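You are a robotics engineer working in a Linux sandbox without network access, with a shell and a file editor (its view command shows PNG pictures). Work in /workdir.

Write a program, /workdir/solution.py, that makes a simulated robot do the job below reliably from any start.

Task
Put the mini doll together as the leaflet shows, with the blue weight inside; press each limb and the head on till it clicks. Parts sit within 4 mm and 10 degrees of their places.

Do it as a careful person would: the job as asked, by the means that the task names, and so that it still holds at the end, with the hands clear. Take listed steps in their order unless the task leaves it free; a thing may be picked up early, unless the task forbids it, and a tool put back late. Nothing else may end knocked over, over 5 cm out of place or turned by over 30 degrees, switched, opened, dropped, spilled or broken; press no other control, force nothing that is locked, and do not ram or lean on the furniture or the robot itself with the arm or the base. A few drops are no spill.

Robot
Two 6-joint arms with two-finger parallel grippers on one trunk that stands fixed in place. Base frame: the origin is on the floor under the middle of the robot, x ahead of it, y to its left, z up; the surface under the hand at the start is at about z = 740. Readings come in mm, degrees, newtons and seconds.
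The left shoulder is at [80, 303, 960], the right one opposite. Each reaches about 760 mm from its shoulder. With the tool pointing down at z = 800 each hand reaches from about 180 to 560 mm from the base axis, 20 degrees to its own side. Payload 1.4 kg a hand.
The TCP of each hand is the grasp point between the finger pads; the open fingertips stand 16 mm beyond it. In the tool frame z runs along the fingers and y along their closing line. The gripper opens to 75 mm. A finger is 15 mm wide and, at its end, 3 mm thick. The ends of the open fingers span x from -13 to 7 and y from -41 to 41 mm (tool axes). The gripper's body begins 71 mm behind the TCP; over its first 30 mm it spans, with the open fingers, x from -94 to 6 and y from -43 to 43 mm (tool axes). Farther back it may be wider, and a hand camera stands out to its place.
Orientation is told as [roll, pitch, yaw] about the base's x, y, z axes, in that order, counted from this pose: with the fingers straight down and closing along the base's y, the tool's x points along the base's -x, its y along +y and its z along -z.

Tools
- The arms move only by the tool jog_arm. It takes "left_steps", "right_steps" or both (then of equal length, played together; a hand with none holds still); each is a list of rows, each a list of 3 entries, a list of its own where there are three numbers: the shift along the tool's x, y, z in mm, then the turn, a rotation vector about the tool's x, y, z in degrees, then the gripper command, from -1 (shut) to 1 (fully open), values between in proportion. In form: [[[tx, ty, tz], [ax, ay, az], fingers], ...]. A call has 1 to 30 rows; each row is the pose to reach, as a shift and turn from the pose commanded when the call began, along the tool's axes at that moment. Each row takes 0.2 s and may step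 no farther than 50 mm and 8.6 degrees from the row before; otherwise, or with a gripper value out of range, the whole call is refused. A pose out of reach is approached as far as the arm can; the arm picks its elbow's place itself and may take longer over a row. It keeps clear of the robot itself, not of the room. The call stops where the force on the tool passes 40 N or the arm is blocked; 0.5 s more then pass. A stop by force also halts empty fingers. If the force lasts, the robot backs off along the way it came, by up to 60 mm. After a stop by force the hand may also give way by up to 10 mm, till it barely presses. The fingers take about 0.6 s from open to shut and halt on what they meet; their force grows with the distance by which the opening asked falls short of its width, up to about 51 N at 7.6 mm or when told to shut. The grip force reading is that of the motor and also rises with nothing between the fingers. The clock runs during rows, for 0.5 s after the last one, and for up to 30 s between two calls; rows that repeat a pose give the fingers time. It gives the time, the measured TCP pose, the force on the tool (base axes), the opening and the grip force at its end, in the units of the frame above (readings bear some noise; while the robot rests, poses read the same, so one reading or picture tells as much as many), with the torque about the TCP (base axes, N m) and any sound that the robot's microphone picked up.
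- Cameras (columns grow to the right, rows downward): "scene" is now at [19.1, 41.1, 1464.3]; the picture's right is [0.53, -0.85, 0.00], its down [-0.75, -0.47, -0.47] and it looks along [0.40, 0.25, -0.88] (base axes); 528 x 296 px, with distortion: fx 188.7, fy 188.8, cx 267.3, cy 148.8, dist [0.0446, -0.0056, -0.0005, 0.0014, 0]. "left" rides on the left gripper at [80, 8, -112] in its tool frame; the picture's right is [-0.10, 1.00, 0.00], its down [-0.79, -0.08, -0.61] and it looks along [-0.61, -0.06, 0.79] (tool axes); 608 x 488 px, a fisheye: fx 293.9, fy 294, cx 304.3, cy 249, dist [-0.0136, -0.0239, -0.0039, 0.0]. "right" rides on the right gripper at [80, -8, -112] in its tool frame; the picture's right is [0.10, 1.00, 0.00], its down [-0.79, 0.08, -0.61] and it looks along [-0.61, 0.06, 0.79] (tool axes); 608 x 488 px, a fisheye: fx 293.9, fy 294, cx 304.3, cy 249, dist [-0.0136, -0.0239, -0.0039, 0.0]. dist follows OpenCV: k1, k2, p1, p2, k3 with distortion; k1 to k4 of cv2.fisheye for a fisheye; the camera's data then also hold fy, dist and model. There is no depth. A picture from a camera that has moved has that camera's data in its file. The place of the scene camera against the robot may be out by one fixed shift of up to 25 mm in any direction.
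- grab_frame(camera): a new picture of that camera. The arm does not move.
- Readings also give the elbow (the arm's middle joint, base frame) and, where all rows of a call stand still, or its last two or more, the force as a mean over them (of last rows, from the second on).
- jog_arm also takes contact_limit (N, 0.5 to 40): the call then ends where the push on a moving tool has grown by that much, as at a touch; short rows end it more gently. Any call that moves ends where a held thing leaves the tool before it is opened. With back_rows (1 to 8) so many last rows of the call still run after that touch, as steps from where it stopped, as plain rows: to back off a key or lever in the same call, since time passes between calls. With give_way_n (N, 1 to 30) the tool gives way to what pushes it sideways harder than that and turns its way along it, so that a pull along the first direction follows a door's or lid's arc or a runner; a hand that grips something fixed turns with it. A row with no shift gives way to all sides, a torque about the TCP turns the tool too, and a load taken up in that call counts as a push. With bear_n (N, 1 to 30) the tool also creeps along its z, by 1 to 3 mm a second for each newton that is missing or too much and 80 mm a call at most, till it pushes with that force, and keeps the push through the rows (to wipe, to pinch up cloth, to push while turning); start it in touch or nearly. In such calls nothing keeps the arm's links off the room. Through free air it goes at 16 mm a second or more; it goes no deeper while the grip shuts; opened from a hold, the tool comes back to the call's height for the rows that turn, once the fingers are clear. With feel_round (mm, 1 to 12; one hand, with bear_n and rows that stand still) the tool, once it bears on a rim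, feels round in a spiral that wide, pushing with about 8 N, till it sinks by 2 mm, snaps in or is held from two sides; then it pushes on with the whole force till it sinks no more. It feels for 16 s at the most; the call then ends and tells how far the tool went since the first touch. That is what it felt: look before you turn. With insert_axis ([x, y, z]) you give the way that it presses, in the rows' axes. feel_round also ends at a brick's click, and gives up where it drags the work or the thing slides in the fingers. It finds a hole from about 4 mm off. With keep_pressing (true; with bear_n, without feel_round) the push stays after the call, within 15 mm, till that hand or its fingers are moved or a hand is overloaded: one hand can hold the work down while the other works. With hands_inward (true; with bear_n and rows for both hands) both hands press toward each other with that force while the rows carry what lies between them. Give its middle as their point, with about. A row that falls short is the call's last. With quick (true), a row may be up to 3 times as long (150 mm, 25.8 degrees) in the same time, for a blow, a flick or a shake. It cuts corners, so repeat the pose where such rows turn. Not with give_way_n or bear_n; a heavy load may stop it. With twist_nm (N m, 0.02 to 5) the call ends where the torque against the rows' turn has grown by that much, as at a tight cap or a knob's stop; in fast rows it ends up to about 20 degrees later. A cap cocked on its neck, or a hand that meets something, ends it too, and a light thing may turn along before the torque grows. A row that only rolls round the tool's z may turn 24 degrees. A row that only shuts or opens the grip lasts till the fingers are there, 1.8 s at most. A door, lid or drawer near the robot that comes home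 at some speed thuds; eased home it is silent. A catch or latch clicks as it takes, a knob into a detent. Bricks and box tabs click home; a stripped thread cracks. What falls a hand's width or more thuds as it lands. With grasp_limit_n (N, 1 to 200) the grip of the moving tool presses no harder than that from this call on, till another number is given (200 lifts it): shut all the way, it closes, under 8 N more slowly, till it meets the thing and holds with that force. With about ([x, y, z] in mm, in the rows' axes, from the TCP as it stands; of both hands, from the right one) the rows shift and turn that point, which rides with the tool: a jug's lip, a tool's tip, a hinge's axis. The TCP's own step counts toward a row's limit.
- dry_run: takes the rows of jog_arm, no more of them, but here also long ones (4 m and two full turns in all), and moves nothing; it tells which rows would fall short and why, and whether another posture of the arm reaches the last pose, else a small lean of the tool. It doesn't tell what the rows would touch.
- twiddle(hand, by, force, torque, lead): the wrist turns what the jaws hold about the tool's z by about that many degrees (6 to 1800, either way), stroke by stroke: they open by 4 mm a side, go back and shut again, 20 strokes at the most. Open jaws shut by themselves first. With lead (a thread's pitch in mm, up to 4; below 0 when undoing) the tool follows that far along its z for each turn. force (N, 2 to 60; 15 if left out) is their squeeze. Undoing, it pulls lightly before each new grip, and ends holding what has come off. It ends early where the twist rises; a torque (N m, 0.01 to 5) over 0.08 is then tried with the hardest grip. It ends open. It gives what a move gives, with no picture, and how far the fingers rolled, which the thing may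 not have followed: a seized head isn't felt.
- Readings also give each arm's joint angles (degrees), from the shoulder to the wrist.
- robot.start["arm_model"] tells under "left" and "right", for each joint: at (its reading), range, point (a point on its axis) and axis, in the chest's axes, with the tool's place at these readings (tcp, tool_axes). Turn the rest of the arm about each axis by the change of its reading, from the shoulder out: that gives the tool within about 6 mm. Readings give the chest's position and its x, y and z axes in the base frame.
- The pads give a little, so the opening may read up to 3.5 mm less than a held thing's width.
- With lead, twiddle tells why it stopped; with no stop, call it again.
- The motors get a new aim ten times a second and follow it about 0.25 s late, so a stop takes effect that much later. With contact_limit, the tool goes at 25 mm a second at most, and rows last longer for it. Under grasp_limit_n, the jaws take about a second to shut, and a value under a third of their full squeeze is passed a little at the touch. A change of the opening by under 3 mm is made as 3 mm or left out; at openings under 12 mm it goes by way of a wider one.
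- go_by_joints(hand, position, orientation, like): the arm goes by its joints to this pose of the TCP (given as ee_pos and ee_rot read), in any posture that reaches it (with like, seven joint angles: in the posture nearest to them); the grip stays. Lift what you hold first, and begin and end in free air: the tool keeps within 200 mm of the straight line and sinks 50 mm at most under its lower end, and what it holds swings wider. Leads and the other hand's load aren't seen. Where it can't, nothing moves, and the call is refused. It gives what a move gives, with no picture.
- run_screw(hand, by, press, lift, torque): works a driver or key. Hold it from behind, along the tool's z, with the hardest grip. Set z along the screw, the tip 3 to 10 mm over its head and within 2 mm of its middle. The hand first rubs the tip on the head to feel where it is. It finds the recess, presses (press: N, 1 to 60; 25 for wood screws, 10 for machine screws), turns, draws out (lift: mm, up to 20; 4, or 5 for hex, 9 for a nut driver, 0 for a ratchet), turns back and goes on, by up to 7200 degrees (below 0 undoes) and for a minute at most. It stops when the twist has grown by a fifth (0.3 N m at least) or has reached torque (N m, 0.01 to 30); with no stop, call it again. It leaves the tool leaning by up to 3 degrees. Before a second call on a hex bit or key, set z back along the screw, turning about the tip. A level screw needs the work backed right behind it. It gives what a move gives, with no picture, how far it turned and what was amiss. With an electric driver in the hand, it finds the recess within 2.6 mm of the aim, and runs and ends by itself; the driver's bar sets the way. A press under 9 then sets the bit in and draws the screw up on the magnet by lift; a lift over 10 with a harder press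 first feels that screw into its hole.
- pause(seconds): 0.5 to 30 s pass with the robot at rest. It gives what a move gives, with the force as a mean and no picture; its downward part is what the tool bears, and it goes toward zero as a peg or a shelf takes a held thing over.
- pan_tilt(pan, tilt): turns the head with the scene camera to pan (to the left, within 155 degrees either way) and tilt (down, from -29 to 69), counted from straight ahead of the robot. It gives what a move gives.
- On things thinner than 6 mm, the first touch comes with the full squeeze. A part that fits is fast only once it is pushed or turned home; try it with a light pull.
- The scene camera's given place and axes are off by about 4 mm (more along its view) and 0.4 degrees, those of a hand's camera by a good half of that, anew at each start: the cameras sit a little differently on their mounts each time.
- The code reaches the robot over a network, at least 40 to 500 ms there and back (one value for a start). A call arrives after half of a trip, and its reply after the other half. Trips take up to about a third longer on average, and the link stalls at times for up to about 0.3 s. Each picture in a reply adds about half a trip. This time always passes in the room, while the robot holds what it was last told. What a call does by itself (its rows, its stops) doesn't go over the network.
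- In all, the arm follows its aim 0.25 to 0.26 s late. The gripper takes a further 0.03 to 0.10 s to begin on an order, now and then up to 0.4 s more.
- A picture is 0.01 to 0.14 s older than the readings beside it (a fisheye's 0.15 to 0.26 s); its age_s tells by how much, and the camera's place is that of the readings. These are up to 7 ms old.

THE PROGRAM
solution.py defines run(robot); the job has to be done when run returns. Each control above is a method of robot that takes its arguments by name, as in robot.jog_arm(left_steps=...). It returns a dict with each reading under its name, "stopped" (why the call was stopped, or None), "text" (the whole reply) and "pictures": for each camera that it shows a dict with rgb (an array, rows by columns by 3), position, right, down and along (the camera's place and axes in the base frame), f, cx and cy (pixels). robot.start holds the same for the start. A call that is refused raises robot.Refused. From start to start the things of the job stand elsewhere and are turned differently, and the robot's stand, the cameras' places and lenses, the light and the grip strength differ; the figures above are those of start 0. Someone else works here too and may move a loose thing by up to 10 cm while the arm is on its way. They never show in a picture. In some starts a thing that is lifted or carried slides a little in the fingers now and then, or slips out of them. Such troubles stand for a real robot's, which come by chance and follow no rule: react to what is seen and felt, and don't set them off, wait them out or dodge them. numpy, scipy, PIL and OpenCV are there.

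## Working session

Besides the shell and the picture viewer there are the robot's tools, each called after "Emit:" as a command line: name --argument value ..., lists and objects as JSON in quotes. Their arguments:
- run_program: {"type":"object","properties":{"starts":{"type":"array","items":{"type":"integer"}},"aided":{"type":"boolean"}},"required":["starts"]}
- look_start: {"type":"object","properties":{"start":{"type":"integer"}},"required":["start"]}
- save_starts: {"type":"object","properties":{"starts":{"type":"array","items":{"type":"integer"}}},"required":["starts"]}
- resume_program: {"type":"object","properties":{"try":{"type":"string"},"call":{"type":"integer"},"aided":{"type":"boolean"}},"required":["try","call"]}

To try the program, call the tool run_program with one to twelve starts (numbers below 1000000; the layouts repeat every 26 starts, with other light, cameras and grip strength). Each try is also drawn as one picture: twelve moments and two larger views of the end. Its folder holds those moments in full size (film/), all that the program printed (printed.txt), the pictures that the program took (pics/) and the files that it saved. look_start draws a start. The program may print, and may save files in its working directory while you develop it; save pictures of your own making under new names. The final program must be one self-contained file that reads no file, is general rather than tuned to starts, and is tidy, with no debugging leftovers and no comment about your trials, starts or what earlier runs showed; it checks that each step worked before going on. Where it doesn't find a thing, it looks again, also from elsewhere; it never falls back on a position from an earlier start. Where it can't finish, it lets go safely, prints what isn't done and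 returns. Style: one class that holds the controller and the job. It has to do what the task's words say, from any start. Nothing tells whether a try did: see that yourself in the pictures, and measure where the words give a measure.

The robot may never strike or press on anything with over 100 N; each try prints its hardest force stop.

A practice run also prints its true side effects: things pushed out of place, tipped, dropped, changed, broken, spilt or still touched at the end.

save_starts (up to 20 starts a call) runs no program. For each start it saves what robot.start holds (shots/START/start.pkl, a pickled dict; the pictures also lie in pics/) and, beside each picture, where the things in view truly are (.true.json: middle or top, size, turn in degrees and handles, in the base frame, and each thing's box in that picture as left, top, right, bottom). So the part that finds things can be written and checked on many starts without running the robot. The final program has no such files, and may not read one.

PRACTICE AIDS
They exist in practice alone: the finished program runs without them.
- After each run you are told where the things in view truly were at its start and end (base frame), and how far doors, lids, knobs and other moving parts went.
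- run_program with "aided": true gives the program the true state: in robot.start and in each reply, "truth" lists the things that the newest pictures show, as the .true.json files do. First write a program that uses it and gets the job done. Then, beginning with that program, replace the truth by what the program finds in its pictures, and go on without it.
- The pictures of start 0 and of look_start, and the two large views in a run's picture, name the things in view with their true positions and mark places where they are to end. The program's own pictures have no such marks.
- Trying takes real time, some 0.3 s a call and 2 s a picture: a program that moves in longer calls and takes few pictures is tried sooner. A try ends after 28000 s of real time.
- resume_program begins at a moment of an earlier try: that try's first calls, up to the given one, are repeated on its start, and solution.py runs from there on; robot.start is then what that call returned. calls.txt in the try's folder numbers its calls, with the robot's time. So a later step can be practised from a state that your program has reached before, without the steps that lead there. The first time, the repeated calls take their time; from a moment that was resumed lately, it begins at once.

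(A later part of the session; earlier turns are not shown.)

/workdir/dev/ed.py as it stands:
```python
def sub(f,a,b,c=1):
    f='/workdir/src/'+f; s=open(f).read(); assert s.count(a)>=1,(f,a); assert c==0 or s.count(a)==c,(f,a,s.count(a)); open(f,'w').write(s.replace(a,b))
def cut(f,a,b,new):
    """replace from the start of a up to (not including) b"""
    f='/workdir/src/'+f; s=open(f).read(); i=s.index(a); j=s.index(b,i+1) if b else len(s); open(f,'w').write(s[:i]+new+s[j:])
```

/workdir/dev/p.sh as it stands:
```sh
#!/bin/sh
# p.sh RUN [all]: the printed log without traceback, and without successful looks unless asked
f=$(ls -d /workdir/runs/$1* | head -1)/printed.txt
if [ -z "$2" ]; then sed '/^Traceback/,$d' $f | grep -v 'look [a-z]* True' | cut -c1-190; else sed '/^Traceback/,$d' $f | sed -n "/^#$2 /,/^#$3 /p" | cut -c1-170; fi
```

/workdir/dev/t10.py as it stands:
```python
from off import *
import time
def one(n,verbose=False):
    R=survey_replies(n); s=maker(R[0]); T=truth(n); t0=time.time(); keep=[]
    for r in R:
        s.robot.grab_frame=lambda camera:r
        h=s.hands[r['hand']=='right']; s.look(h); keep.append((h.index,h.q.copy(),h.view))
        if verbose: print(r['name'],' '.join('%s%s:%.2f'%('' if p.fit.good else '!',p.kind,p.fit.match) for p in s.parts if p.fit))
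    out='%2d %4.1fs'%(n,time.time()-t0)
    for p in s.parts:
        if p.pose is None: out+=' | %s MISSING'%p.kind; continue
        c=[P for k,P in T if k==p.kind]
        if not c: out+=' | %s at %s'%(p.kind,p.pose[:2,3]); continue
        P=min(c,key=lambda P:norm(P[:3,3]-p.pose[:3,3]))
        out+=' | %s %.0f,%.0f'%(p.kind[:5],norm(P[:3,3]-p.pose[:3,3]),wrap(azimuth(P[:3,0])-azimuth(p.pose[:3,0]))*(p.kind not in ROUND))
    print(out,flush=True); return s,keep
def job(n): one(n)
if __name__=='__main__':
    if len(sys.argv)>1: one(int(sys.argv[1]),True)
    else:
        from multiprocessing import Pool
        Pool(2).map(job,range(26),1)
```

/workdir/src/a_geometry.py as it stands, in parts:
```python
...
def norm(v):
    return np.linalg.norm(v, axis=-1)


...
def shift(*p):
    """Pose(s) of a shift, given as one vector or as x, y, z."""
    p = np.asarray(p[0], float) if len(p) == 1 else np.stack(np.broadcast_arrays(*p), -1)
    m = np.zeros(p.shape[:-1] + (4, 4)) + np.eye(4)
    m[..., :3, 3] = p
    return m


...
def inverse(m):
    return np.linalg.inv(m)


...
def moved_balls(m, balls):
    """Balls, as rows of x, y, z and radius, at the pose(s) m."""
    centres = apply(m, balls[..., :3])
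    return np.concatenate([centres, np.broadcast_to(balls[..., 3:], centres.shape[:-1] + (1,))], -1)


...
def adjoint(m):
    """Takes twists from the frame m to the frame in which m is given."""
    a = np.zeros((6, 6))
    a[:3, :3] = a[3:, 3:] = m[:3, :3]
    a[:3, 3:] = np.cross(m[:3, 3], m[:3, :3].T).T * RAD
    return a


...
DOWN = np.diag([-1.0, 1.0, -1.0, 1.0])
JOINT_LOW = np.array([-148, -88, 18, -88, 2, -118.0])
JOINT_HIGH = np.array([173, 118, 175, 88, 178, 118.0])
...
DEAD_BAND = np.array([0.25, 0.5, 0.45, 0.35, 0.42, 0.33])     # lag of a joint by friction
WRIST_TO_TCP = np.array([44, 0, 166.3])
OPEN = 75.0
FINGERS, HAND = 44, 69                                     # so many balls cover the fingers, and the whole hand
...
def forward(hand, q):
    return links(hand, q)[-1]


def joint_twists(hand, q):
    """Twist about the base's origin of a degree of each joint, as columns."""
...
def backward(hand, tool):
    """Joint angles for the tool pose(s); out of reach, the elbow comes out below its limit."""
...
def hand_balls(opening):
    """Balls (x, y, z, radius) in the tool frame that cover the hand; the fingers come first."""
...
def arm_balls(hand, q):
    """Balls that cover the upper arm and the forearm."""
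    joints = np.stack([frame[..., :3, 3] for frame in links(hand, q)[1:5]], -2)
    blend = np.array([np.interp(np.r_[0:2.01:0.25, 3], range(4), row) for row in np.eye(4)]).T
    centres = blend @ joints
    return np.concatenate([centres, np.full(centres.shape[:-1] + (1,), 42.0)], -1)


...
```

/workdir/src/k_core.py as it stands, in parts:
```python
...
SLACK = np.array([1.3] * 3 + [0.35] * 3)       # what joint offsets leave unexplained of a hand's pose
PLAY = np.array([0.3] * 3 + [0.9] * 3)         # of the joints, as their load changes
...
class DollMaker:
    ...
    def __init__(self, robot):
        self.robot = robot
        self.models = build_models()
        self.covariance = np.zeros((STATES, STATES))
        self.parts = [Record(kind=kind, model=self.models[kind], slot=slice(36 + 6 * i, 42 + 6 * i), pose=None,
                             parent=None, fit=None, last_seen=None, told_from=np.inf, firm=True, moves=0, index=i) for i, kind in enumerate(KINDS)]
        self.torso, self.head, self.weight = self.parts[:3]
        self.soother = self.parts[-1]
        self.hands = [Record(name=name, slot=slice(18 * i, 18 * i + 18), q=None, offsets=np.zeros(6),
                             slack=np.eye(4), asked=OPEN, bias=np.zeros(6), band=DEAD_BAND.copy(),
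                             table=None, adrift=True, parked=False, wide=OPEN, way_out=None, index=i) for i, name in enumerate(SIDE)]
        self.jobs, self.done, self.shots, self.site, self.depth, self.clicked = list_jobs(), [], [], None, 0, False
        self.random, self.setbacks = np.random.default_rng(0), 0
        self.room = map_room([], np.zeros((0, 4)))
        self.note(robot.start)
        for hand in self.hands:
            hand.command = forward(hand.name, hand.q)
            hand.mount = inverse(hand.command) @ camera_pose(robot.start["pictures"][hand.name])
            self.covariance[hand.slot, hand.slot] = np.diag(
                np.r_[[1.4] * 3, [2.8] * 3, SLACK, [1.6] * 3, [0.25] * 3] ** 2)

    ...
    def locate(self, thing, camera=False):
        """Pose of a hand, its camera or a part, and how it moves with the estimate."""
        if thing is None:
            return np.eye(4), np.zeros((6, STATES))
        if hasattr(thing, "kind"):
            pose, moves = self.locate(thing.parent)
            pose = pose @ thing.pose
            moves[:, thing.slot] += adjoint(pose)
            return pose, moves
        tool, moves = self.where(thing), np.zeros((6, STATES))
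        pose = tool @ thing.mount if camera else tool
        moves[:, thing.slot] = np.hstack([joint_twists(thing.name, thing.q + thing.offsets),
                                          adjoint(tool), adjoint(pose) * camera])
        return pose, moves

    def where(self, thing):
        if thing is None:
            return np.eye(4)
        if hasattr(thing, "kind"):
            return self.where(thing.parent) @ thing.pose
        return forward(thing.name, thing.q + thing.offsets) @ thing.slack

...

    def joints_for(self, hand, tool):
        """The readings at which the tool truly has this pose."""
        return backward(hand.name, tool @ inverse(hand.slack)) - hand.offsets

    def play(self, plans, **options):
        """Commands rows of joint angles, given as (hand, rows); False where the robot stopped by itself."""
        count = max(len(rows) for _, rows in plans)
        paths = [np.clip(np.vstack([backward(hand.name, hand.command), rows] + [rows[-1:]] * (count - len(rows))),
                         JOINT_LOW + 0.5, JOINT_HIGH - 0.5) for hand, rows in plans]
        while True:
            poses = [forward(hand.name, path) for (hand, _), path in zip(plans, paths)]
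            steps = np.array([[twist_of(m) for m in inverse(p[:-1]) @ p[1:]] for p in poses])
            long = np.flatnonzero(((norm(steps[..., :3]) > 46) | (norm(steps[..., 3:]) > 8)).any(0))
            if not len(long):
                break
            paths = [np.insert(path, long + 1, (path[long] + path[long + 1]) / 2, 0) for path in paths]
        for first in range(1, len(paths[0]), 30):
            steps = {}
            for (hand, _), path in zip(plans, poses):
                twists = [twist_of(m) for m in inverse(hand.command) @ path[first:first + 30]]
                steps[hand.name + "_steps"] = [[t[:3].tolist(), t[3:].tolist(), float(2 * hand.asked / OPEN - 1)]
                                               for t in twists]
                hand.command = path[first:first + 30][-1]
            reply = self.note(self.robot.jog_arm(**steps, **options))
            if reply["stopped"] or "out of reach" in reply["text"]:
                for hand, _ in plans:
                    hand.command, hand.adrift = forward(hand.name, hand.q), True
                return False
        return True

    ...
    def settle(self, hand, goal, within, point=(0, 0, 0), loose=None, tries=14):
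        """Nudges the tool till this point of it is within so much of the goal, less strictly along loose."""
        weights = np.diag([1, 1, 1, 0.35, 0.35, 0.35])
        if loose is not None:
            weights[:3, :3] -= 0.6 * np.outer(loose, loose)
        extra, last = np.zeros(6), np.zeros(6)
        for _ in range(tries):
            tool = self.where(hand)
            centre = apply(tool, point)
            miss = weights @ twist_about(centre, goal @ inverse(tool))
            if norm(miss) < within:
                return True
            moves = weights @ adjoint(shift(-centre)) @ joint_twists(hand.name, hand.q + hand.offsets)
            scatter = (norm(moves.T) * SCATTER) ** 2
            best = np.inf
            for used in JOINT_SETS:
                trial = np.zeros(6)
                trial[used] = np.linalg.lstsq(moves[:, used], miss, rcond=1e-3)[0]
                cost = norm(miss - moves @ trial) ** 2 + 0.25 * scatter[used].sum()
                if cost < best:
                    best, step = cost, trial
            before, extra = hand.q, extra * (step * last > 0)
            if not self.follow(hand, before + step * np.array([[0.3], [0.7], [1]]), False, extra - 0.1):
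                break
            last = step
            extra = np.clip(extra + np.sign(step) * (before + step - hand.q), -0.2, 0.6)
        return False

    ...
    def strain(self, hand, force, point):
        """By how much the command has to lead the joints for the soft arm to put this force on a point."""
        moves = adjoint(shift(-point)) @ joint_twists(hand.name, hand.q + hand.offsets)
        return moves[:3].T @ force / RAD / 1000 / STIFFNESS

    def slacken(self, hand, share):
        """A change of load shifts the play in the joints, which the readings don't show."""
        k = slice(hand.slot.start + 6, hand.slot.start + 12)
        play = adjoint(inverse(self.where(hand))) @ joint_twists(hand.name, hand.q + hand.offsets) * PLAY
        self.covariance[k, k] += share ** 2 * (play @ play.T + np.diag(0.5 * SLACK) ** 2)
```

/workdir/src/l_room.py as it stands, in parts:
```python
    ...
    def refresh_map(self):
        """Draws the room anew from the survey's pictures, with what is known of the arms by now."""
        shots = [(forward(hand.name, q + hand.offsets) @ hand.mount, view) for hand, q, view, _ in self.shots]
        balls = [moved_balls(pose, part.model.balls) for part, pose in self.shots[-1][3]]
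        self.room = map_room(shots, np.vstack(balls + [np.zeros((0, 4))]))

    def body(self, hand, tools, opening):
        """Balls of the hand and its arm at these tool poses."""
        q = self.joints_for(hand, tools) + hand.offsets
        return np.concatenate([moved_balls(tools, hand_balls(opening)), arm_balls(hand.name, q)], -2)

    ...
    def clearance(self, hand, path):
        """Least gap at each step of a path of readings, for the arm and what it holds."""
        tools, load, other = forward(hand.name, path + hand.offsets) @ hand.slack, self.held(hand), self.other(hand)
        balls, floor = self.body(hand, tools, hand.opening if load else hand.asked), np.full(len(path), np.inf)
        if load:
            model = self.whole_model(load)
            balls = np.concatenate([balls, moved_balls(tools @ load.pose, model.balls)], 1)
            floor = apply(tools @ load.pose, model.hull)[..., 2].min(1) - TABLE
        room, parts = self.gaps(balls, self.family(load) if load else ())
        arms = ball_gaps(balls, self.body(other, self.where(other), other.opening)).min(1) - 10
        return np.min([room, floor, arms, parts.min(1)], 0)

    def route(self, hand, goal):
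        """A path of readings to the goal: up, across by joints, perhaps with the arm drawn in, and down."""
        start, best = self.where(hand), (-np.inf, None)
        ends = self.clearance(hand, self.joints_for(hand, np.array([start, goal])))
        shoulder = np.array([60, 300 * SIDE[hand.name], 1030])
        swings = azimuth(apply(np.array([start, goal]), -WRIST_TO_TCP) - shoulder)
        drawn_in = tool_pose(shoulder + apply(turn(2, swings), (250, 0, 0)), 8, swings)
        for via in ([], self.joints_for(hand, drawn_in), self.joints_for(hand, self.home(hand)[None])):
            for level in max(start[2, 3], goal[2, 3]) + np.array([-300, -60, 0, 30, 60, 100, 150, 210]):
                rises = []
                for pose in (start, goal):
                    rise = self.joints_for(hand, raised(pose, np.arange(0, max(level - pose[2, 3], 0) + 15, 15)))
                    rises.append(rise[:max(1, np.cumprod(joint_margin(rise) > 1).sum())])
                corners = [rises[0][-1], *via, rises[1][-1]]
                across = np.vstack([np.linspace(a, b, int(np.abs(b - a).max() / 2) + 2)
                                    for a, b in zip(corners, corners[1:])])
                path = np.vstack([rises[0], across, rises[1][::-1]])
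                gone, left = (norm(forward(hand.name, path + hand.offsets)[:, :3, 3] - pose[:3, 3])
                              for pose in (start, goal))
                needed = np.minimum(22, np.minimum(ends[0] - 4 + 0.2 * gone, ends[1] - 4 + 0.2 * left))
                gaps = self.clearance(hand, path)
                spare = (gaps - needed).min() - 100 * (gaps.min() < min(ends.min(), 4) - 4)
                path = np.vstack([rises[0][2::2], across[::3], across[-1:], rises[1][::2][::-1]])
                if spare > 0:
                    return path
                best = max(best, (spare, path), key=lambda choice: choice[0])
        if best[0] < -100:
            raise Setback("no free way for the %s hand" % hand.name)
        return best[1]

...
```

```bash
cd /workdir/dev; cp -r ../src ../old/src_$(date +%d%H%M); cat > /tmp/e1.py <<'EOF'
from ed import *
sub('a_geometry.py','JOINT_LOW = np.array([-148, -88, 18, -88, 2, -118.0])','JOINT_LOW = np.array([-148, -88, 31, -88, 2, -118.0])')
sub('a_geometry.py','WRIST_TO_TCP = np.array([44, 0, 166.3])','WRIST_TO_TCP = np.array([44, 0, 166.3])\nLEVER = np.array([4.19, 0, -0.3])     # the readings make up by so many mm for a degree of error in the wrist\'s pitch')
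sub('k_core.py','np.r_[[1.4] * 3, [2.8] * 3, SLACK','np.r_[0.9, 0.5, 0.5, 4, 2.8, 2.8, SLACK')
sub('k_core.py','''        moves[:, thing.slot] = np.hstack([joint_twists(thing.name, thing.q + thing.offsets),
                                          adjoint(tool), adjoint(pose) * camera])
        return pose, moves
''','''        moves[:, thing.slot] = np.hstack([self.axes(thing), adjoint(tool), adjoint(pose) * camera])
        moves[:3, thing.slot.start + 3] += LEVER
        return pose, moves

    def base(self, hand):
        return shift(LEVER * hand.offsets[3])

    def axes(self, hand):
        return adjoint(self.base(hand)) @ joint_twists(hand.name, hand.q + hand.offsets)

    def tool_at(self, hand, q):
        """Where the tool truly is at these readings."""
        return self.base(hand) @ forward(hand.name, q + hand.offsets) @ hand.slack

    def joints_for(self, hand, tool):
        """The readings at which the tool truly has this pose."""
        return backward(hand.name, inverse(self.base(hand)) @ tool @ inverse(hand.slack)) - hand.offsets
''')
sub('k_core.py','        return forward(thing.name, thing.q + thing.offsets) @ thing.slack','        return self.tool_at(thing, thing.q)')
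cut('k_core.py','''    def joints_for(self, hand, tool):
        """The readings at which the tool truly has this pose."""
        return backward(hand.name, tool @''','    def play(','')
sub('k_core.py','joint_twists(hand.name, hand.q + hand.offsets)\n            scatter','self.axes(hand)\n            scatter')
sub('k_core.py','adjoint(shift(-point)) @ joint_twists(hand.name, hand.q + hand.offsets)','adjoint(shift(-point)) @ self.axes(hand)')
sub('k_core.py','@ joint_twists(hand.name, hand.q + hand.offsets) * PLAY','@ self.axes(hand) * PLAY')
sub('l_room.py','shots = [(forward(hand.name, q + hand.offsets) @ hand.mount, view)','shots = [(self.tool_at(hand, q) @ hand.mount, view)')
sub('l_room.py','''        q = self.joints_for(hand, tools) + hand.offsets
        return np.concatenate([moved_balls(tools, hand_balls(opening)), arm_balls(hand.name, q)], -2)''','''        arm = arm_balls(hand.name, self.joints_for(hand, tools) + hand.offsets) + np.r_[self.base(hand)[:3, 3], 0]
        return np.concatenate([moved_balls(tools, hand_balls(opening)), arm], -2)''')
sub('l_room.py','forward(hand.name, path + hand.offsets) @ hand.slack, self.held','self.tool_at(hand, path), self.held')
sub('l_room.py','''                gone, left = (norm(forward(hand.name, path + hand.offsets)[:, :3, 3] - pose[:3, 3])
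                              for pose in (start, goal))''','''                gone, left = (norm(self.tool_at(hand, path)[:, :3, 3] - pose[:3, 3]) for pose in (start, goal))''')
EOF
python3 - <<'EOF'
import sys; sys.path.insert(0,'/workdir/dev'); exec(open('/tmp/e1.py').read())
EOF
grep -n "offsets" ../src/[a-w]_*.py; ls; ls ../runs | tail -30
```

```text
../src/k_core.py:7:SLACK = np.array([1.3] * 3 + [0.35] * 3)       # what joint offsets leave unexplained of a hand's pose
../src/k_core.py:32:        self.hands = [Record(name=name, slot=slice(18 * i, 18 * i + 18), q=None, offsets=np.zeros(6),
../src/k_core.py:90:        return shift(LEVER * hand.offsets[3])
../src/k_core.py:93:        return adjoint(self.base(hand)) @ joint_twists(hand.name, hand.q + hand.offsets)
../src/k_core.py:97:        return self.base(hand) @ forward(hand.name, q + hand.offsets) @ hand.slack
../src/k_core.py:101:        return backward(hand.name, inverse(self.base(hand)) @ tool @ inverse(hand.slack)) - hand.offsets
../src/k_core.py:118:            offsets, slack, mount = step[hand.slot].reshape(3, 6)
../src/k_core.py:119:            hand.offsets = hand.offsets + offsets
../src/l_room.py:12:        arm = arm_balls(hand.name, self.joints_for(hand, tools) + hand.offsets) + np.r_[self.base(hand)[:3, 3], 0]
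ba.py
base.py
e1.py
e2.py
e3.py
e4.py
e5.py
e6.py
ed.py
eng.py
fake.py
fl.py
off.py
ov.py
p.sh
q.sh
raw.py
refine.py
rooms.py
sf2.py
shapefit.py
shapes.py
show.py
sv.py
t1.py
t10.py
t11.py
t12.py
t13.py
t14.py
t15.py
t16.py
t17.py
t18.py
t19.py
t2.py
t20.py
t21.py
t22.py
t23.py
t24.py
t25.py
t26.py
t27.py
t3.py
t4.py
t40.py
t41.py
t42.py
t43.py
t44.py
t45.py
t46.py
t47.py
t5.py
t6.py
t7.py
t8.py
t9.py
vis.py
026_start12
026_start13
026_start14
026_start15
026_start16
026_start17
026_start18
026_start19
026_start20
026_start21
026_start22
026_start23
027_start24
027_start25
028_start9
029_start10
030_start10
031_start10
032_start10
033_start10
034_start10
035_start10
036_start0
036_start1
036_start16
036_start24
036_start4
036_start8
037_start24
038_start24
```

```bash
cd /workdir/dev; cat sv.py; cat rooms.py; cat show.py; cat ov.py
```

```text
from off import *
run=sys.argv[1]; ims=[]
for f in sorted(glob.glob(rundir(run)+'/**/*.pic',recursive=True)):
    p=pic(run,int(f[-8:-4])); im=p['rgb'][...,::-1].copy(); cv2.putText(im,f[-8:-4]+p['hand'],(5,20),0,.7,(0,255,255),2); ims.append(cv2.resize(im,None,fx=.66,fy=.66,interpolation=cv2.INTER_AREA))
sheet(ims,n=5)
from t10 import *
def job(n):
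    s,keep=one(n)
    s.shots=[(s.hands[i],q,v,[]) for i,q,v in keep]; s.shots[-1][3].extend((p,s.where(p)) for p in s.known())
    t=time.time(); s.refresh_map(); t=time.time()-t
    pickle.dump((s.room,[p.pose for p in s.parts]),open('/workdir/tmp/room%d.pkl'%n,'wb'))
    r=s.room; im=np.dstack([(r.tall<0)*255,(r.edge>0)*120+r.flat*60,r.flat*(r.edge<=0)*200]).astype(np.uint8)
    im=cv2.resize(im,None,fx=2,fy=2,interpolation=0)
    px=lambda p:(int((p[1]+900)/5),int((p[0]+100)/5))
    for k,P in truth(n): cv2.circle(im,px(P[:3,3]),4,(255,255,255),-1)
    for t in LAY[n]:
        if t['name']=='leaflet':
            c=apply(shift(*t['centre'][:2],0)@turn(2,t['yaw']),np.array([(a*t['size'][0]/2,b*t['size'][1]/2,0) for a,b in((1,1),(1,-1),(-1,-1),(-1,1))]))
            cv2.polylines(im,[np.array([px(p) for p in c])],True,(0,255,255))
    return im[::-1,::-1].copy()
if __name__=='__main__':
    from multiprocessing import Pool
    sheet(Pool(2).map(job,range(26),1),[str(n) for n in range(26)],n=5)
import sys,glob,cv2,numpy as np
run=sorted(glob.glob('/workdir/runs/%s*'%sys.argv[1]))[0];ims=[];z=None
for a in sys.argv[2:]:
    if a.startswith('z'): z=[int(x) for x in a[1:].split(',')];continue
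    f=sorted(glob.glob(run+'/**/%04d_*.jpg'%int(a),recursive=True))
    if not f: print('no',a);continue
    im=cv2.imread(f[0])
    im=im[z[1]*2-z[2]*2:z[1]*2+z[2]*2,z[0]*2-z[2]*2:z[0]*2+z[2]*2] if z else im[:,120:1096]
    im=cv2.resize(im,(600,600),interpolation=cv2.INTER_AREA);cv2.putText(im,f[0].split('/')[-1][:-4],(5,20),0,.7,(0,255,255),2);ims.append(im)
n=2 if len(ims) in(2,4) else min(3,len(ims))
while len(ims)%n: ims.append(ims[0]*0)
cv2.imwrite('/workdir/tmp/a.png',np.vstack([np.hstack(ims[i:i+n]) for i in range(0,len(ims),n)]))
# ov.py RUN KIND n... : overlay zoomed on a part
from off import *
run,kind=sys.argv[1:3]; ims=[];names=[]
R=float(os.environ.get('R',45))
for a in sys.argv[3:]:
    if '_' in a: run=a; continue
    n=int(a)
    s,v=both(run,n); p=[p for p in s.parts if p.kind.replace(' ','')==kind or str(p.index)==kind][0]
    if p.pose is None: print(n,'unknown'); continue
    for q in s.parts: q.fit=None
    s.track(v,[p],12)
    if p.pose is None: print(n,'forgotten'); continue
    e=s.expectation(v,p); c=project(v,e.middle); k=600/(2*R)
    M=np.array([[k,0,300-k*c[0]],[0,k,300-k*c[1]]])
    im=cv2.warpAffine((255*(v.rgb/255.)**.7).astype(np.uint8),M,(600,600),flags=cv2.INTER_CUBIC)
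    for q in s.known():
        pose=q.fit.pose if q.fit else s.expectation(v,q).pose
        l=outline(v,q.model,pose,s.surroundings(v,q))
        if len(l.point)<3: continue
        find_edges(v,l,3)
        for uv,sure,o in zip(project(v,l.point),l.sure,l.offset):
            cv2.circle(im,tuple(np.round(M@[*uv,1]).astype(int).tolist()),2,(80,80,255) if sure<.3 else (0,255,0) if abs(o)<1 else (255,0,0),-1)
    ims.append(im[...,::-1].copy()); names.append('%d %s %.2f/%d d%d'%(n,v.hand.name,p.fit.match,p.fit.shown,norm(e.middle)))
sheet(ims,names,n=min(3,len(ims)))
```

```bash
cd /workdir/dev; cat t10.py
```

```text
from off import *
import time
def one(n,verbose=False):
    R=survey_replies(n); s=maker(R[0]); T=truth(n); t0=time.time(); keep=[]
    for r in R:
        s.robot.grab_frame=lambda camera:r
        h=s.hands[r['hand']=='right']; s.look(h); keep.append((h.index,h.q.copy(),h.view))
        if verbose: print(r['name'],' '.join('%s%s:%.2f'%('' if p.fit.good else '!',p.kind,p.fit.match) for p in s.parts if p.fit))
    out='%2d %4.1fs'%(n,time.time()-t0)
    for p in s.parts:
        if p.pose is None: out+=' | %s MISSING'%p.kind; continue
        c=[P for k,P in T if k==p.kind]
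        if not c: out+=' | %s at %s'%(p.kind,p.pose[:2,3]); continue
        P=min(c,key=lambda P:norm(P[:3,3]-p.pose[:3,3]))
        out+=' | %s %.0f,%.0f'%(p.kind[:5],norm(P[:3,3]-p.pose[:3,3]),wrap(azimuth(P[:3,0])-azimuth(p.pose[:3,0]))*(p.kind not in ROUND))
    print(out,flush=True); return s,keep
def job(n): one(n)
if __name__=='__main__':
    if len(sys.argv)>1: one(int(sys.argv[1]),True)
    else:
        from multiprocessing import Pool
        Pool(2).map(job,range(26),1)
```

```bash
cd /workdir/dev; export OMP_NUM_THREADS=1 OPENBLAS_NUM_THREADS=1; sed -i 's/    print(out,flush=True); return s,keep/    print(out,*[h.offsets.round(1) for h in s.hands],flush=True); return s,keep/' t10.py; time python3 t10.py | sort -n | sed 's/  */ /g'
```

```text
 0 6.8s | torso 4,0 | head 5,0 | weigh 3,0 | leg 4,1 | leg 4,0 | left 5,-1 | right 4,1 | sooth 4,-0 [-0.4 0.1 0.2 -0.9 -1.9 0.7] [0.6 0.4 0.3 0.9 2.4 2.5]
 1 7.2s | torso 2,0 | head 1,-6 | weigh 1,-0 | leg 2,0 | leg 1,0 | left 1,-1 | right 2,-0 | sooth 1,-0 [ 0.3 0.2 -0.1 -1.8 1.2 -0.8] [-0. 0.1 0.2 1.3 -0.8 -0.6]
 2 7.9s | torso 6,1 | head 7,-0 | weigh 7,-0 | leg 6,1 | leg 7,1 | left 10,0 | right 7,2 | sooth 4,0 [ 1.3 -0.1 -0.2 -3. 1.6 0.4] [-0.9 0.3 0.1 2.4 -0.1 -1.3]
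 3 6.3s | torso 3,0 | head 1,0 | weigh 3,-0 | leg 2,0 | leg 1,0 | left 1,-1 | right 2,0 | sooth 0,-0 [0.4 0. 0.5 1.1 1.8 0.1] [ 0.1 0.1 0. -1.1 -0.1 -0.9]
 4 6.1s | torso 0,0 | head 2,0 | weigh 3,-0 | leg 0,0 | leg 1,-0 | left 3,-1 | right 2,1 | sooth 2,0 [ 0.3 0.3 0.2 -3.3 1.2 -0. ] [-0.2 -0.1 -0.1 -2.6 0. 1.1]
 5 5.5s | torso 5,1 | head 9,-14 | weigh 3,0 | leg 4,0 | leg 6,0 | left 7,-0 | right 4,1 | sooth 8,0 [ 0.8 0.1 -0.2 -1.4 1.9 5.2] [ 0.1 0.3 0.7 3.1 1.2 -3.8]
 6 7.4s | torso 3,-0 | head 1,-0 | weigh 2,0 | leg 2,0 | leg 3,0 | left 3,-0 | right 3,0 | sooth 2,0 [-0.6 0.5 0.5 2.8 -1.1 -2.7] [ 1.1 0.1 -0.1 -3. 2.4 3.2]
 7 6.5s | torso 4,0 | head 6,1 | weigh 6,0 | leg 5,1 | leg 5,0 | left 7,1 | right 6,2 | soother at [608.06 -74.71] [ 0.4 0.2 0.2 -0.1 0.5 2.3] [-0. -0.1 0. 0.6 2.5 -0.2]
 8 6.1s | torso 2,1 | head 6,0 | weigh 3,-0 | leg 2,1 | leg 5,1 | left 5,-0 | right 4,2 | sooth 4,0 [ 0.3 -0.1 0.4 -1. -0.6 -2.7] [ 0.3 0.5 0.4 -0.5 2. 1. ]
 9 5.4s | torso 3,0 | head 4,0 | weigh 3,-0 | leg 6,0 | leg 5,-2 | left 4,-1 | right 6,-0 | soother at [629.25 84.3 ] [-1. 0.4 0.1 2. -1.3 0.9] [ 0.2 -0.1 0.2 -2.4 -0.7 -2.3]
10 7.0s | torso 2,0 | head 3,-1 | weigh 2,0 | leg 2,0 | leg 2,1 | left 2,-0 | right 3,0 | sooth 2,-0 [ 0.1 -0. 0.4 1.4 0.2 -0. ] [ 0. 0.4 0.4 4.9 -1.3 2.3]
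11 7.1s | torso 0,0 | head 2,0 | weigh 1,-0 | leg 2,1 | leg 1,0 | left 2,-1 | right 1,1 | sooth 1,0 [-0.7 0. 0.2 -3.2 -2.6 -2.9] [0.1 0.1 0.3 1.5 1.3 5.3]
12 8.1s | torso 6,-1 | head 5,-0 | weigh 5,0 | leg 6,0 | leg 4,1 | left 5,-1 | right 7,1 | sooth 5,-0 [-0.5 0.2 0.9 2. -2.1 1.6] [-0.1 0.1 0.6 -1. -0.4 0.3]
13 5.0s | torso 8,0 | head 12,-9 | weigh 11,-0 | leg 9,1 | leg 10,1 | left 12,-2 | right 10,1 | soother at [681.44 -84.04] [ 0.4 0.3 0.1 0.5 -0.1 1. ] [-0.2 -0.3 0.5 0.6 1.9 2.2]
14 6.6s | torso 4,-0 | head 3,1 | weigh 4,0 | leg 3,0 | leg 4,1 | left 6,1 | right 3,1 | sooth 5,0 [-0.1 0.5 0.1 0.7 -0.9 1.9] [-0.2 0.2 0.5 2.8 1.2 1.4]
15 7.1s | torso 4,0 | head 5,0 | weigh 7,0 | leg 5,1 | leg 6,1 | left 7,-0 | right 3,1 | sooth 7,-0 [ 0.4 -0. 0.3 1.5 0.4 0.5] [-0.4 0.6 0.3 -0. -0.8 0.4]
16 6.9s | torso 4,0 | head 5,-1 | weigh 3,-0 | leg 4,1 | leg 6,1 | left 6,-2 | right 4,1 | sooth 6,-0 [-0.5 0.3 0.3 1.7 -2.3 0.9] [ 0.1 -0.2 0.5 3.4 2.2 -0.9]
17 7.2s | torso 3,0 | head 5,-0 | weigh 3,-0 | leg 3,0 | leg 4,0 | left 4,-0 | right 2,1 | sooth 3,0 [-0.7 0.1 0.1 -1.8 -2.4 -2.5] [-0.3 -0. -0. 2.2 -0.2 0.9]
18 7.2s | torso 4,-1 | head 3,-2 | weigh 6,-0 | leg 5,-0 | leg 4,0 | left 5,-1 | right 7,-0 | sooth 4,0 [-0.5 0.1 0.6 3.2 -0.4 -5.5] [ 0.3 -0.1 -0.6 -2.4 0.6 3.4]
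19 6.0s | torso 2,-0 | head 3,0 | weigh 2,-0 | leg 2,1 | leg 2,-0 | left 3,-1 | right 2,1 | sooth 2,-0 [0.6 0.3 0.1 2.4 2. 0.7] [ 0.3 -0.1 0.3 -3.4 0.3 -2.7]
20 7.4s | torso 4,1 | head 7,2 | weigh 5,0 | leg 6,1 | leg 6,-0 | left 8,-1 | right 6,2 | sooth 5,0 [-0. 0.1 0.5 2.2 -0.8 -0.5] [-0.2 0.5 0.4 2.6 0.2 -1.7]
21 6.7s | torso 3,-0 | head 3,0 | weigh 2,0 | leg 4,0 | leg 5,1 | left 6,-1 | right 5,1 | sooth 3,-0 [ 0.5 0.1 -0. -1.9 0.8 0.4] [-0.1 0.2 0.5 3.2 -1.4 -2.9]
22 5.0s | torso 5,1 | head 4,3 | weigh 2,0 | leg 2,0 | leg 4,-0 | left 5,-0 | right 2,1 | sooth 3,-0 [-0.3 0. 0. 2.6 0.3 0.5] [-0.6 0.3 0.1 -2.6 -1.1 -2.4]
23 7.2s | torso 7,-1 | head 10,41 | weight MISSING | leg 6,0 | leg 7,0 | left 6,-1 | right 7,0 | sooth 6,0 [-0.7 -0.1 0.5 -0.9 -2.8 3.8] [-0.9 0.3 0.3 0.7 -1.3 -2.2]
24 6.1s | torso 11,0 | head 13,-2 | weigh 10,-0 | leg 12,-0 | leg 11,-0 | left 9,-1 | right 14,0 | sooth 12,0 [-0.5 0. 0.7 7.9 0.2 -1.5] [-0.3 0.4 -0.8 5.8 -1.1 1. ]
25 7.0s | torso 7,1 | head 7,1 | weigh 7,-0 | leg 9,1 | leg 6,1 | left 9,1 | right 8,1 | sooth 7,0 [ 1. 0.4 -0.2 0.2 1.3 -0.4] [-0.2 0.6 0.2 1.3 0.8 -0.4]
real	1m31.238s
user	2m50.379s
sys	0m1.187s
```

```bash
cd /workdir/dev; export OMP_NUM_THREADS=1 OPENBLAS_NUM_THREADS=1; sed -i 's/JOINT_LOW = np.array(\[-148, -88, 31,/JOINT_LOW = np.array([-148, -88, 33,/' ../src/a_geometry.py; python3 rooms.py >/dev/null; time python3 fake.py | sort -n
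```

```text
 0  10s moves 2 left 0 | R:torso(24)>493,-74,-168 L:weight(32) LIMIT-3*32 R:leg(48)*47 L:leg(48)*48 L:rarm(48)*44 L:larm(32)>372,73,-106 R:larm(48)*44 L:head(40)*40 L:soother(-24)*65
 1  15s moves 4 left 0 | L:torso(24)>490,132,178 L:weight(16) LIMIT-2*16 R:leg(48)*47 R:leg(32)>624,-34,-168 L:leg(48)*48 L:rarm(48)*44 L:larm(24)>464,-4,-66 R:larm(48)*44 R:head(44)*43 L:soother(40)>448,-35,-58 R:soother(-24)*66
 2  14s moves 5 left 0 | L:torso(24)>458,206,-178 L:weight(40)*40 L:leg(44)*44 CLOSE-0[r 9/12 room93 weight34 arms10] L:leg(24)>535,147,-140 R:leg(48)*47 R:larm(24)>644,-121,-115 R:larm(48)*44 L:rarm(32)>637,74,117 L:rarm(48)*43*44 R:head(24)>428,-62,135 L:head(16)*16 L:soother(-24)*65
 3  18s moves 4 left 0 | L:torso(24)>477,131,-176 L:weight(16)*15 L:leg(8)>332,150,-126 R:leg(48)*48 L:leg(24)>290,-134,34 L:leg(44)*44 CLOSE-1[r 9/11 room6 weight34 arms9] R:larm(48)*44 L:rarm(24)>399,-19,175 L:rarm(48)*44 R:head(40)*39 R:soother(-24)*65
 4  11s moves 3 left 0 | L:torso(24)>431,77,177 L:weight(32)*32 R:leg(48)*47 L:leg(48)*48 L:rarm(48)*44 L:head(24)>516,169,67 L:larm(32)>501,23,-88 R:larm(48)*44 L:head(16)*15 L:soother(-32)*58
 5  11s moves 4 left 0 | L:torso(8)>482,77,179 L:weight(16)*15 R:leg(48)*48 L:leg(48)*47 L:rarm(48)*44 R:larm(48)>519,-9,-80 R:larm(48)*44 R:head(56)>464,-91,90 L:head(24)*24 R:soother(40)>605,-210,76 R:soother(-24)*66
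 6  13s moves 3 left 0 | R:torso(24)>438,-48,-173 L:weight(24)*24 R:leg(48)*47 L:leg(24)>340,24,100 L:leg(48)*47 L:rarm(48)*44 R:head(24)>433,-179,-144 R:larm(48)*44 R:head(16)*16 L:soother(-24)*65
 7  12s moves 5 left 0 | L:torso(24)>528,71,-173 L:weight(60)>550,217,15 L:weight(24)*24 L:leg(48)*48 R:leg(48)*47 R:larm(48)>620,-146,-109 R:larm(48)*44 L:rarm(32)>619,227,138 L:rarm(48)*44 R:head(44)*43 R:soother(32)>583,-144,-49 R:soother(-24)*65
 8  11s moves 4 left 0 | L:torso(24)>499,169,-179 L:weight(16)*15 R:leg(48)*47 L:leg(48)*48 L:larm(40)>622,13,-135 R:larm(48)*44 L:rarm(40)>643,161,119 L:rarm(48)*44 R:head(32)>463,-41,174 L:head(16)*16 R:soother(-24)*65
 9  10s moves 4 left 0 | R:torso(24)>520,-111,-176 R:weight(16) LIMIT-6 LIMIT-1*15 L:leg(48)*47 R:head(24)>543,-332,128 R:leg(48)*47 L:rarm(48)*44 R:larm(32)>617,-224,-151 R:larm(48)*43*44 R:head(24)*22 L:soother(40)>543,92,11 L:soother(-24)*66
10   9s moves 2 left 0 | L:torso(16)>459,199,-172 L:weight(16)*15 R:leg(48)*48 L:leg(44)*43 CLOSE-1[r 9/12 room93 weight34 arms9] R:larm(48)*44 L:rarm(32)>652,345,133 L:rarm(48)*44 L:head(44)*43 R:soother(32)*133
11  12s moves 3 left 0 | L:torso(40)>442,-121,-175 R:weight(24)*23 L:leg(48)*48 L:leg(24)>431,262,-123 R:leg(44)*44 L:rarm(48)*44 R:larm(44)>582,74,-114 R:larm(48)*44 R:head(16)*15 L:soother(-24)*66
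12  16s moves 4 left 0 | L:torso(24)>457,144,-168 L:weight(24)*23 R:leg(48)*47 R:leg(24)>399,-162,118 L:leg(48)*48 L:larm(32)>480,-69,-75 R:larm(48)*44 L:rarm(16)>554,180,86 L:rarm(48)*44 L:head(24)*24 L:soother(-24)*66
13  11s moves 5 left 0 | L:torso(32)>522,-27,-170 R:weight(52)*51 L:leg(48)*47 R:leg(48)*48 R:larm(32)>631,-144,-131 R:larm(48)*44 L:rarm(32)>632,95,125 L:rarm(48)*44 R:head(40)>608,-268,-109 R:head(32)*32 R:soother(48)>565,-211,-52 R:soother(-24)*65
14  13s moves 7 left 0 | R:torso(24)>532,-120,-172 L:weight(64)>469,-52,45 R:weight(24)*23 L:leg(48)*48 R:leg(48)*48 R:torso(24)>513,-157,-177 R:larm(48)>585,-231,-100 R:larm(48)*44 L:rarm(32)>628,193,123 L:rarm(48)*44 L:head(24)>480,23,-122 R:head(16)*15 R:soother(44)>481,-32,-76 R:soother(-24)*66
15  13s moves 5 left 0 | L:torso(16)>509,71,-173 L:weight(52)*51 L:leg(48)*48 L:leg(32)>567,-50,169 R:leg(48)*48 L:larm(44)>566,-23,-111 R:larm(48)*44 L:rarm(16)>518,233,92 L:rarm(48)*44 R:head(40)*39 R:soother(40)>588,-189,51 R:soother(-24)*65
16  12s moves 3 left 0 | L:torso(24)>458,80,169 L:weight(16) LIMIT-0*16 R:leg(48)*48 L:leg(48)*47 L:rarm(48) CLOSE2[l 11/13 room2 right arm69 arms519] CLOSE2[l 0/9 room2 torso125 arms518]*44 L:larm(48)>555,31,-92 R:larm(48)*44 R:head(16)>414,-75,-153 L:head(16)*15 R:soother(-24)*65
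17   9s moves 5 left 0 | L:torso(24)>477,45,162 L:torso(24)>514,5,-179 L:weight(56)*56 R:leg(48)*47 L:torso(24)>526,20,-169 L:leg(48)*47 L:rarm(48)*44 R:larm(40)>557,-70,-118 R:larm(48)*44 R:head(32)*31 L:soother(52)>526,-108,37 R:soother(-24)*65
18  12s moves 5 left 0 | R:torso(40)>483,100,-169 L:weight(24)*24 L:leg(48)*48 R:leg(48)*48 R:larm(44)>524,-62,-123 R:larm(48)*44 L:rarm(24)>597,258,141 L:rarm(48)*44 R:head(24)>467,-81,168 L:head(24)*24 R:soother(40)>509,-40,-31 R:soother(-24)*66
19   9s moves 3 left 0 | L:torso(24)>463,119,-169 L:weight(16)*15 R:leg(48)*48 L:leg(48)*48 R:larm(32)>538,-62,-138 R:larm(48)*44 L:rarm(24)>572,152,97 L:rarm(48)*44 R:head(40)*40 R:soother(-24)*66
20  10s moves 2 left 0 | L:torso(24)>445,177,-167 L:weight(16)*16 R:leg(48)*48 L:leg(44)*44 CLOSE-0[r 9/11 room93 weight34 arms10] R:larm(48)*44 L:rarm(48)*44 L:head(32)>509,35,61 L:head(16)*16 R:soother(-24)*65
21   7s moves 3 left 0 | L:weight(16) LIMIT-5*15 L:leg(48)*48 R:leg(48)*48 R:larm(48)>636,-42,-121 R:larm(48)*44 L:rarm(40)>618,185,106 L:rarm(48)*44 R:head(40)*40 R:soother(44)>482,-44,-44 R:soother(-24)*66
22  14s moves 5 left 0 | R:torso(24)>486,-161,175 L:weight(44)*44 L:leg(48)*47 R:leg(48)*47 L:rarm(48)*44 R:torso(32)>492,8,-159 R:larm(32)>612,-83,-112 R:larm(48)*44 L:head(32)>530,128,103 L:head(24)*23 L:soother(40)>530,136,57 L:soother(-24)*66
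23  13s moves 3 left 0 | L:torso(24)>468,4,-165 L:weight(-16)*-16 R:leg(48)*47 L:leg(48) CLOSE2[l 16/18 room2 leg66 arms494] CLOSE2[l 0/10 room2 right arm96 arms507]*48 L:larm(40) CLOSE0[l 11/14 room0 left arm127 arms529]>325,249,-77 CLOSE0[l 0/8 room0 right arm50 arms529] R:larm(48)*44 L:rarm(8)>310,471,142 L:rarm(48)*44 L:head(24)*23 L:soother(-24)*66
24   9s moves 2 left 0 | L:torso(16)>471,164,-179 L:weight(16)*16 R:leg(48)*48 L:leg(48)*47 R:larm(48)*44 L:rarm(48)*44 L:head(24)*24 L:soother(40)>533,34,-35 L:soother(-24)*66
25   9s moves 2 left 0 | R:torso(24)>473,-161,-175 L:weight(44) LIMIT-2*44 L:leg(48)*48 R:leg(48)*48 L:rarm(48)*44 R:larm(32)>582,-5,-100 R:larm(48)*44 R:head(40)*39 L:soother(-24)*66
real	2m32.345s
user	4m59.879s
sys	0m1.381s
```

```bash
cd /workdir; grep -h " done " runs/036*/printed.txt runs/035*/printed.txt | sed 's/  */ /g' | sort -k3,3 | cut -d' ' -f3- | tr '\n' ';'; echo; dev/p.sh 036_start0 262 272; dev/p.sh 036_start16 148 160; dev/p.sh 036_start1 272 284; ls runs/036_start0
```

```text
head [ 0.37 -0.32 -0.63 -0.15 -0.52 0.04];head [-0.05 0.14 -0.55 0.59 -0.13 0.04];head [ 0.15 -0.11 -2.08 0.51 -0.05 -0.67];head [-0.09 0.02 -0.9 -0.13 -0.07 0.1 ];head [ 0.01 0.26 -0.44 0.5 -0.09 0.22];head [ 0.16 -0.64 -0.32 -0.81 -0.29 0.2 ];left arm [ 0.72 -0.03 -0.32 -0.15 -0.35 -0.28];left arm [ 0.91 0.14 0.05 0.78 0.29 -0.89];left arm [ 0.65 0.13 -0.19 0.38 0.41 -0.27];left arm [ 1.05 0.36 0.04 0.41 0.09 -1.09];left arm [ 1.14 0.37 0.16 0.55 -0.54 -0.97];leg [ 0.36 0.09 -0.13 0.33 0.07 0.66];leg [ 0.41 0.26 -0.17 -1. 0.26 -0.23];leg [0.44 0.22 0.11 0.25 0.24 0.47];leg [ 0.44 0.06 0.25 1.37 0.57 -0.09];leg [ 0.46 0.2 -0.05 -0.48 0.19 -0.67];leg [ 0.46 -0.09 0.03 -0.42 0.04 -0.58];leg [ 0.85 -0.14 -0.01 -0.01 -0.22 0.56];leg [ 0.68 0.03 0.11 -0.51 -0.08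 0.5 ];leg [ 0.68 -0.05 0.13 -0.67 -0.02 -0.7 ];leg [ 0.99 0.03 0.14 -0.47 -0.01 0.21];right arm [ 0.99 -0.25 0.19 -1.4 0.82 0.85];right arm [ 0.77 -0.01 -0.3 0.29 -0.04 0.39];right arm [ 0.58 -0.01 -0.29 -0.17 0.26 -0.22];right arm [ 0.44 0.09 0. -0.15 0.53 0.45];right arm [ 0.64 -0.19 0.03 -0.4 0.57 0.32];right arm [ 1.16 -0.18 0.31 -0.54 -0.46 0.61];soother [0. 0. 0. 0. 0. 0.];soother [ 0.03 0.66 0.44 0.98 0.2 -0. ];soother [ 0.78 -0.36 0.58 -0.38 -0.06 0.01];soother [ 0.66 0.08 0.4 0.28 -0.97 -0. ];soother [-0.31 0.64 0.3 1.31 0.48 -0. ];weight [-0.25 0.65 -0.31 1.12 0.76 -0.01];weight [ 0.12 0.04 0.06 0.14 -0.18 0.13];weight [ 0.68 0.5 -0.11 0.87 -1.18 0.14];weight [ 0.25 0.88 0.11 1.41 -0.29 -0.05];weight [-0.05 -0.06 -0.26 -0.16 0.38 0.05];
#262 look left True head:0.76/122/0 lefta:0.85/101/0 right:0.79/291/0 !sooth:0.47/47/0
#265 look left True head:0.67/168/0 lefta:0.81/74/0 right:0.79/236/0 !sooth:0.48/47/0
#266 STOPPED stopped in row 5 (left hand): the held thing left the tool; the commanded pose is now the measured one
#266 FORGET right arm
Setback: the right arm slipped out
#266 RECOVER [('assemble', 2137), ('assemble', 1931), ('pick', 2121), ('pick', 1776), ('check', 1399)]
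#272 FOUND right arm [544. 282. 751.  21.  12.  84.] merit 0.86
#148 look left True torso:0.82/659/1 head:0.92/166/0 weigh:0.86/256/0 leg:0.87/217/0 !lefta:0.88/20/0 right:0.89/96/0 !sooth:0.24/19/0
#151 look left True torso:0.81/634/1 head:0.92/166/0 weigh:0.82/196/0 leg:0.85/217/0 lefta:0.85/79/0 right:0.88/76/0 !sooth:0.35/18/0
#152 STOPPED stopped in row 6 (left hand): the held thing left the tool; the commanded pose is now the measured one
#152 FORGET weight
Setback: the weight slipped out
#152 RECOVER [('assemble', 2137), ('assemble', 1931), ('pick', 2121), ('pick', 1776), ('check', 1399)]
#158 FOUND weight [ 487.  167.  821. -155.  -91.   -0.] merit 0.89
#158 look left True torso:0.84/473/0 head:0.97/171/0 weigh:0.93/124/0 leg:0.97/203/0 leg:0.95/185/0 lefta:0.86/183/0 right:0.89/94/0 sooth:0.93/39/0
Setback: no way to move the weight
#158 RECOVER [('prepare', 2129), ('prepare', 1724), ('restage', 1649)]
Setback: no way to move the weight
#160 RECOVER [('prepare', 2129), ('prepare', 1724), ('restage', 1649)]
calls.txt
dbg
film
film.png
pics
printed.txt
solution.py
```

```bash
cd /workdir; sed -n 262,268p runs/036_start0/calls.txt | cut -c1-220; grep -l "left the tool" runs/*/printed.txt; grep -h "left the tool" runs/*/printed.txt | cut -c1-100; grep -B3 -A3 "doesn't show" runs/036*/printed.txt | cut -c1-200 | head -70
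```

```text
262 492.3 s grab_frame
263 494.4 s jog_arm
264 496.2 s jog_arm
265 496.4 s grab_frame
266 498.3 s jog_arm
267 500.1 s pause
268 501.8 s jog_arm
runs/036_start0/printed.txt
runs/036_start16/printed.txt
#266 STOPPED stopped in row 5 (left hand): the held thing left the tool; the commanded pose is now t
#152 STOPPED stopped in row 6 (left hand): the held thing left the tool; the commanded pose is now t
runs/036_start1/printed.txt-#276 look left False torso:0.67/266/0 !leg:0.50/168/0 leg:0.71/147/0 !right:0.48/241/0
runs/036_start1/printed.txt-#277 look left False torso:0.67/258/0 !leg:0.48/163/0 leg:0.67/152/0 !right:0.52/252/0
runs/036_start1/printed.txt-#278 look left False torso:0.67/261/0 !leg:0.49/162/0 leg:0.65/151/0 !right:0.49/246/0
runs/036_start1/printed.txt:Setback: the right arm doesn't show in the hand
runs/036_start1/printed.txt-#278 RECOVER [('assemble', 2137), ('assemble', 1931), ('pick', 2121), ('pick', 1775), ('inspect', 1767)]
runs/036_start1/printed.txt-#280 JOB right arm
runs/036_start1/printed.txt-#280 PICK left right arm at [490.92 251.46 837.38  -5.4   -5.34 166.83] tilt 48
--
runs/036_start1/printed.txt-#555 look left False torso:0.85/215/3 head:0.96/213/1 lefta:0.81/169/0 right:0.88/170/0 !sooth:0.65/37/0
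runs/036_start1/printed.txt-#556 look left False torso:0.81/222/0 head:0.96/215/0 lefta:0.85/168/0 right:0.88/170/0 !sooth:0.60/36/0
runs/036_start1/printed.txt-#557 look left False torso:0.85/222/0 head:0.95/215/0 lefta:0.76/168/0 right:0.88/171/0 !sooth:0.67/37/0
runs/036_start1/printed.txt:Setback: the soother doesn't show in the hand
runs/036_start1/printed.txt-#557 RECOVER [('assemble', 2137), ('assemble', 1933), ('inspect', 1767)]
runs/036_start1/printed.txt-#559 PICK left soother at [440.04 125.54 978.68 -99.96 -39.05  99.08] tilt 65
runs/036_start1/printed.txt-#559 picked 10.5 [-0. -0.  0.  0.  0.  0.]
--
runs/036_start16/printed.txt-#72 look left False !weigh:0.45/189/0 leg:0.93/225/0
runs/036_start16/printed.txt-#73 look left False !weigh:0.46/189/0 leg:0.91/225/0
runs/036_start16/printed.txt-#74 look left False !weigh:0.52/207/1 leg:0.88/225/0
runs/036_start16/printed.txt:Setback: the weight doesn't show in the hand
runs/036_start16/printed.txt-#74 RECOVER [('assemble', 2137), ('assemble', 1931), ('pick', 2121), ('pick', 1775), ('inspect', 1767)]
runs/036_start16/printed.txt-#76 JOB weight
runs/036_start16/printed.txt-#76 PICK left weight at [484.06 350.77 820.9   -0.2    1.1   -1.34] tilt 16
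--
runs/036_start24/printed.txt-#615 look left False torso:0.94/184/5 head:0.90/242/4 lefta:0.92/168/0 right:0.93/180/0 !sooth:0.41/73/0
runs/036_start24/printed.txt-#616 look left False torso:0.96/187/0 head:0.89/242/0 lefta:0.92/176/0 right:0.93/182/0 !sooth:0.35/74/0
runs/036_start24/printed.txt-#617 look left False torso:0.96/184/0 head:0.90/242/0 lefta:0.92/176/0 right:0.92/184/0 !sooth:0.38/74/0
runs/036_start24/printed.txt:Setback: the soother doesn't show in the hand
runs/036_start24/printed.txt-#617 RECOVER [('assemble', 2137), ('assemble', 1933), ('inspect', 1767)]
runs/036_start24/printed.txt-#618 PICK left soother at [420.7  156.17 912.13 -74.24 -46.94  55.08] tilt 71
runs/036_start24/printed.txt-#618 picked 19.1 [0. 0. 0. 0. 0. 0.]
--
runs/036_start24/printed.txt-#698 look left False torso:0.89/143/4 leg:0.96/177/0 leg:0.95/265/0 lefta:0.90/105/0 right:0.96/65/0 !sooth:0.68/29/0
runs/036_start24/printed.txt-#699 look left False torso:0.91/146/0 leg:0.95/180/0 leg:0.95/264/0 lefta:0.91/104/0 right:0.95/65/0 !sooth:0.69/32/0
runs/036_start24/printed.txt-#700 look left False torso:0.90/146/0 leg:0.94/176/0 leg:0.96/264/0 lefta:0.91/104/0 right:0.95/65/0 !sooth:0.63/33/0
runs/036_start24/printed.txt:Setback: the soother doesn't show in the hand
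runs/036_start24/printed.txt-#700 RECOVER [('assemble', 2137), ('assemble', 1931), ('pick', 2121), ('pick', 1775), ('inspect', 1767)]
runs/036_start24/printed.txt-#702 PICK left soother at [375.05 295.04 834.63  -1.94   0.04 146.65] tilt -23
runs/036_start24/printed.txt-#702 picked 10.4 [-0. -0.  0.  0.  0.  0.]
--
runs/036_start4/printed.txt-#347 look left False torso:0.71/320/2 leg:0.91/180/0 leg:0.92/237/0 !lefta:0.21/53/0 !right:0.17/206/1 sooth:0.70/75/3
runs/036_start4/printed.txt-#348 look left False torso:0.68/322/0 leg:0.90/178/0 leg:0.92/235/0 !lefta:0.20/53/0 !right:0.43/209/1 sooth:0.84/75/0
runs/036_start4/printed.txt-#349 look left False torso:0.68/322/0 leg:0.89/178/0 leg:0.92/235/0 !lefta:0.19/53/0 !right:0.38/129/1 sooth:0.83/75/0
runs/036_start4/printed.txt:Setback: the right arm doesn't show in the hand
runs/036_start4/printed.txt-#349 RECOVER [('assemble', 2137), ('assemble', 1933), ('inspect', 1767)]
runs/036_start4/printed.txt-#351 JOB right arm
runs/036_start4/printed.txt-#351 PICK left right arm at [453.13 -51.27 941.65  -0.26   0.22 111.98] tilt 46
```

```bash
cd /workdir/dev; export OMP_NUM_THREADS=1 OPENBLAS_NUM_THREADS=1; python3 show.py 036_start1 z304,200,170 276 555; cp ../tmp/a.png /tmp/1.png; python3 show.py 036_start16 z304,200,170 72 70; cp ../tmp/a.png /tmp/2.png;  python3 show.py 036_start4 z304,200,170 347 349; python3 -c "
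import cv2,numpy as np
a=[cv2.imread(f) for f in ('/tmp/1.png','/tmp/2.png','/workdir/tmp/a.png')]
cv2.imwrite('/workdir/tmp/a.png',np.hstack([np.vstack([x[:,:600],x[:,600:]]) for x in a]))"
```

```text
no 70Traceback (most recent call last):
  File "<string>", line 4, in <module>
    cv2.imwrite('/workdir/tmp/a.png',np.hstack([np.vstack([x[:,:600],x[:,600:]]) for x in a]))
                                                ~~~~~~~~~^^^^^^^^^^^^^^^^^^^^^^^
    return _nx.concatenate(arrs, 0, dtype=dtype, casting=casting)
           ~~~~~~~~~~~~~~~^^^^^^^^^^^^^^^^^^^^^^^^^^^^^^^^^^^^^^^
ValueError: all the input array dimensions except for the concatenation axis must match exactly, but along dimension 1, the array at index 0 has size 600 and the array at index 1 has size 0
```

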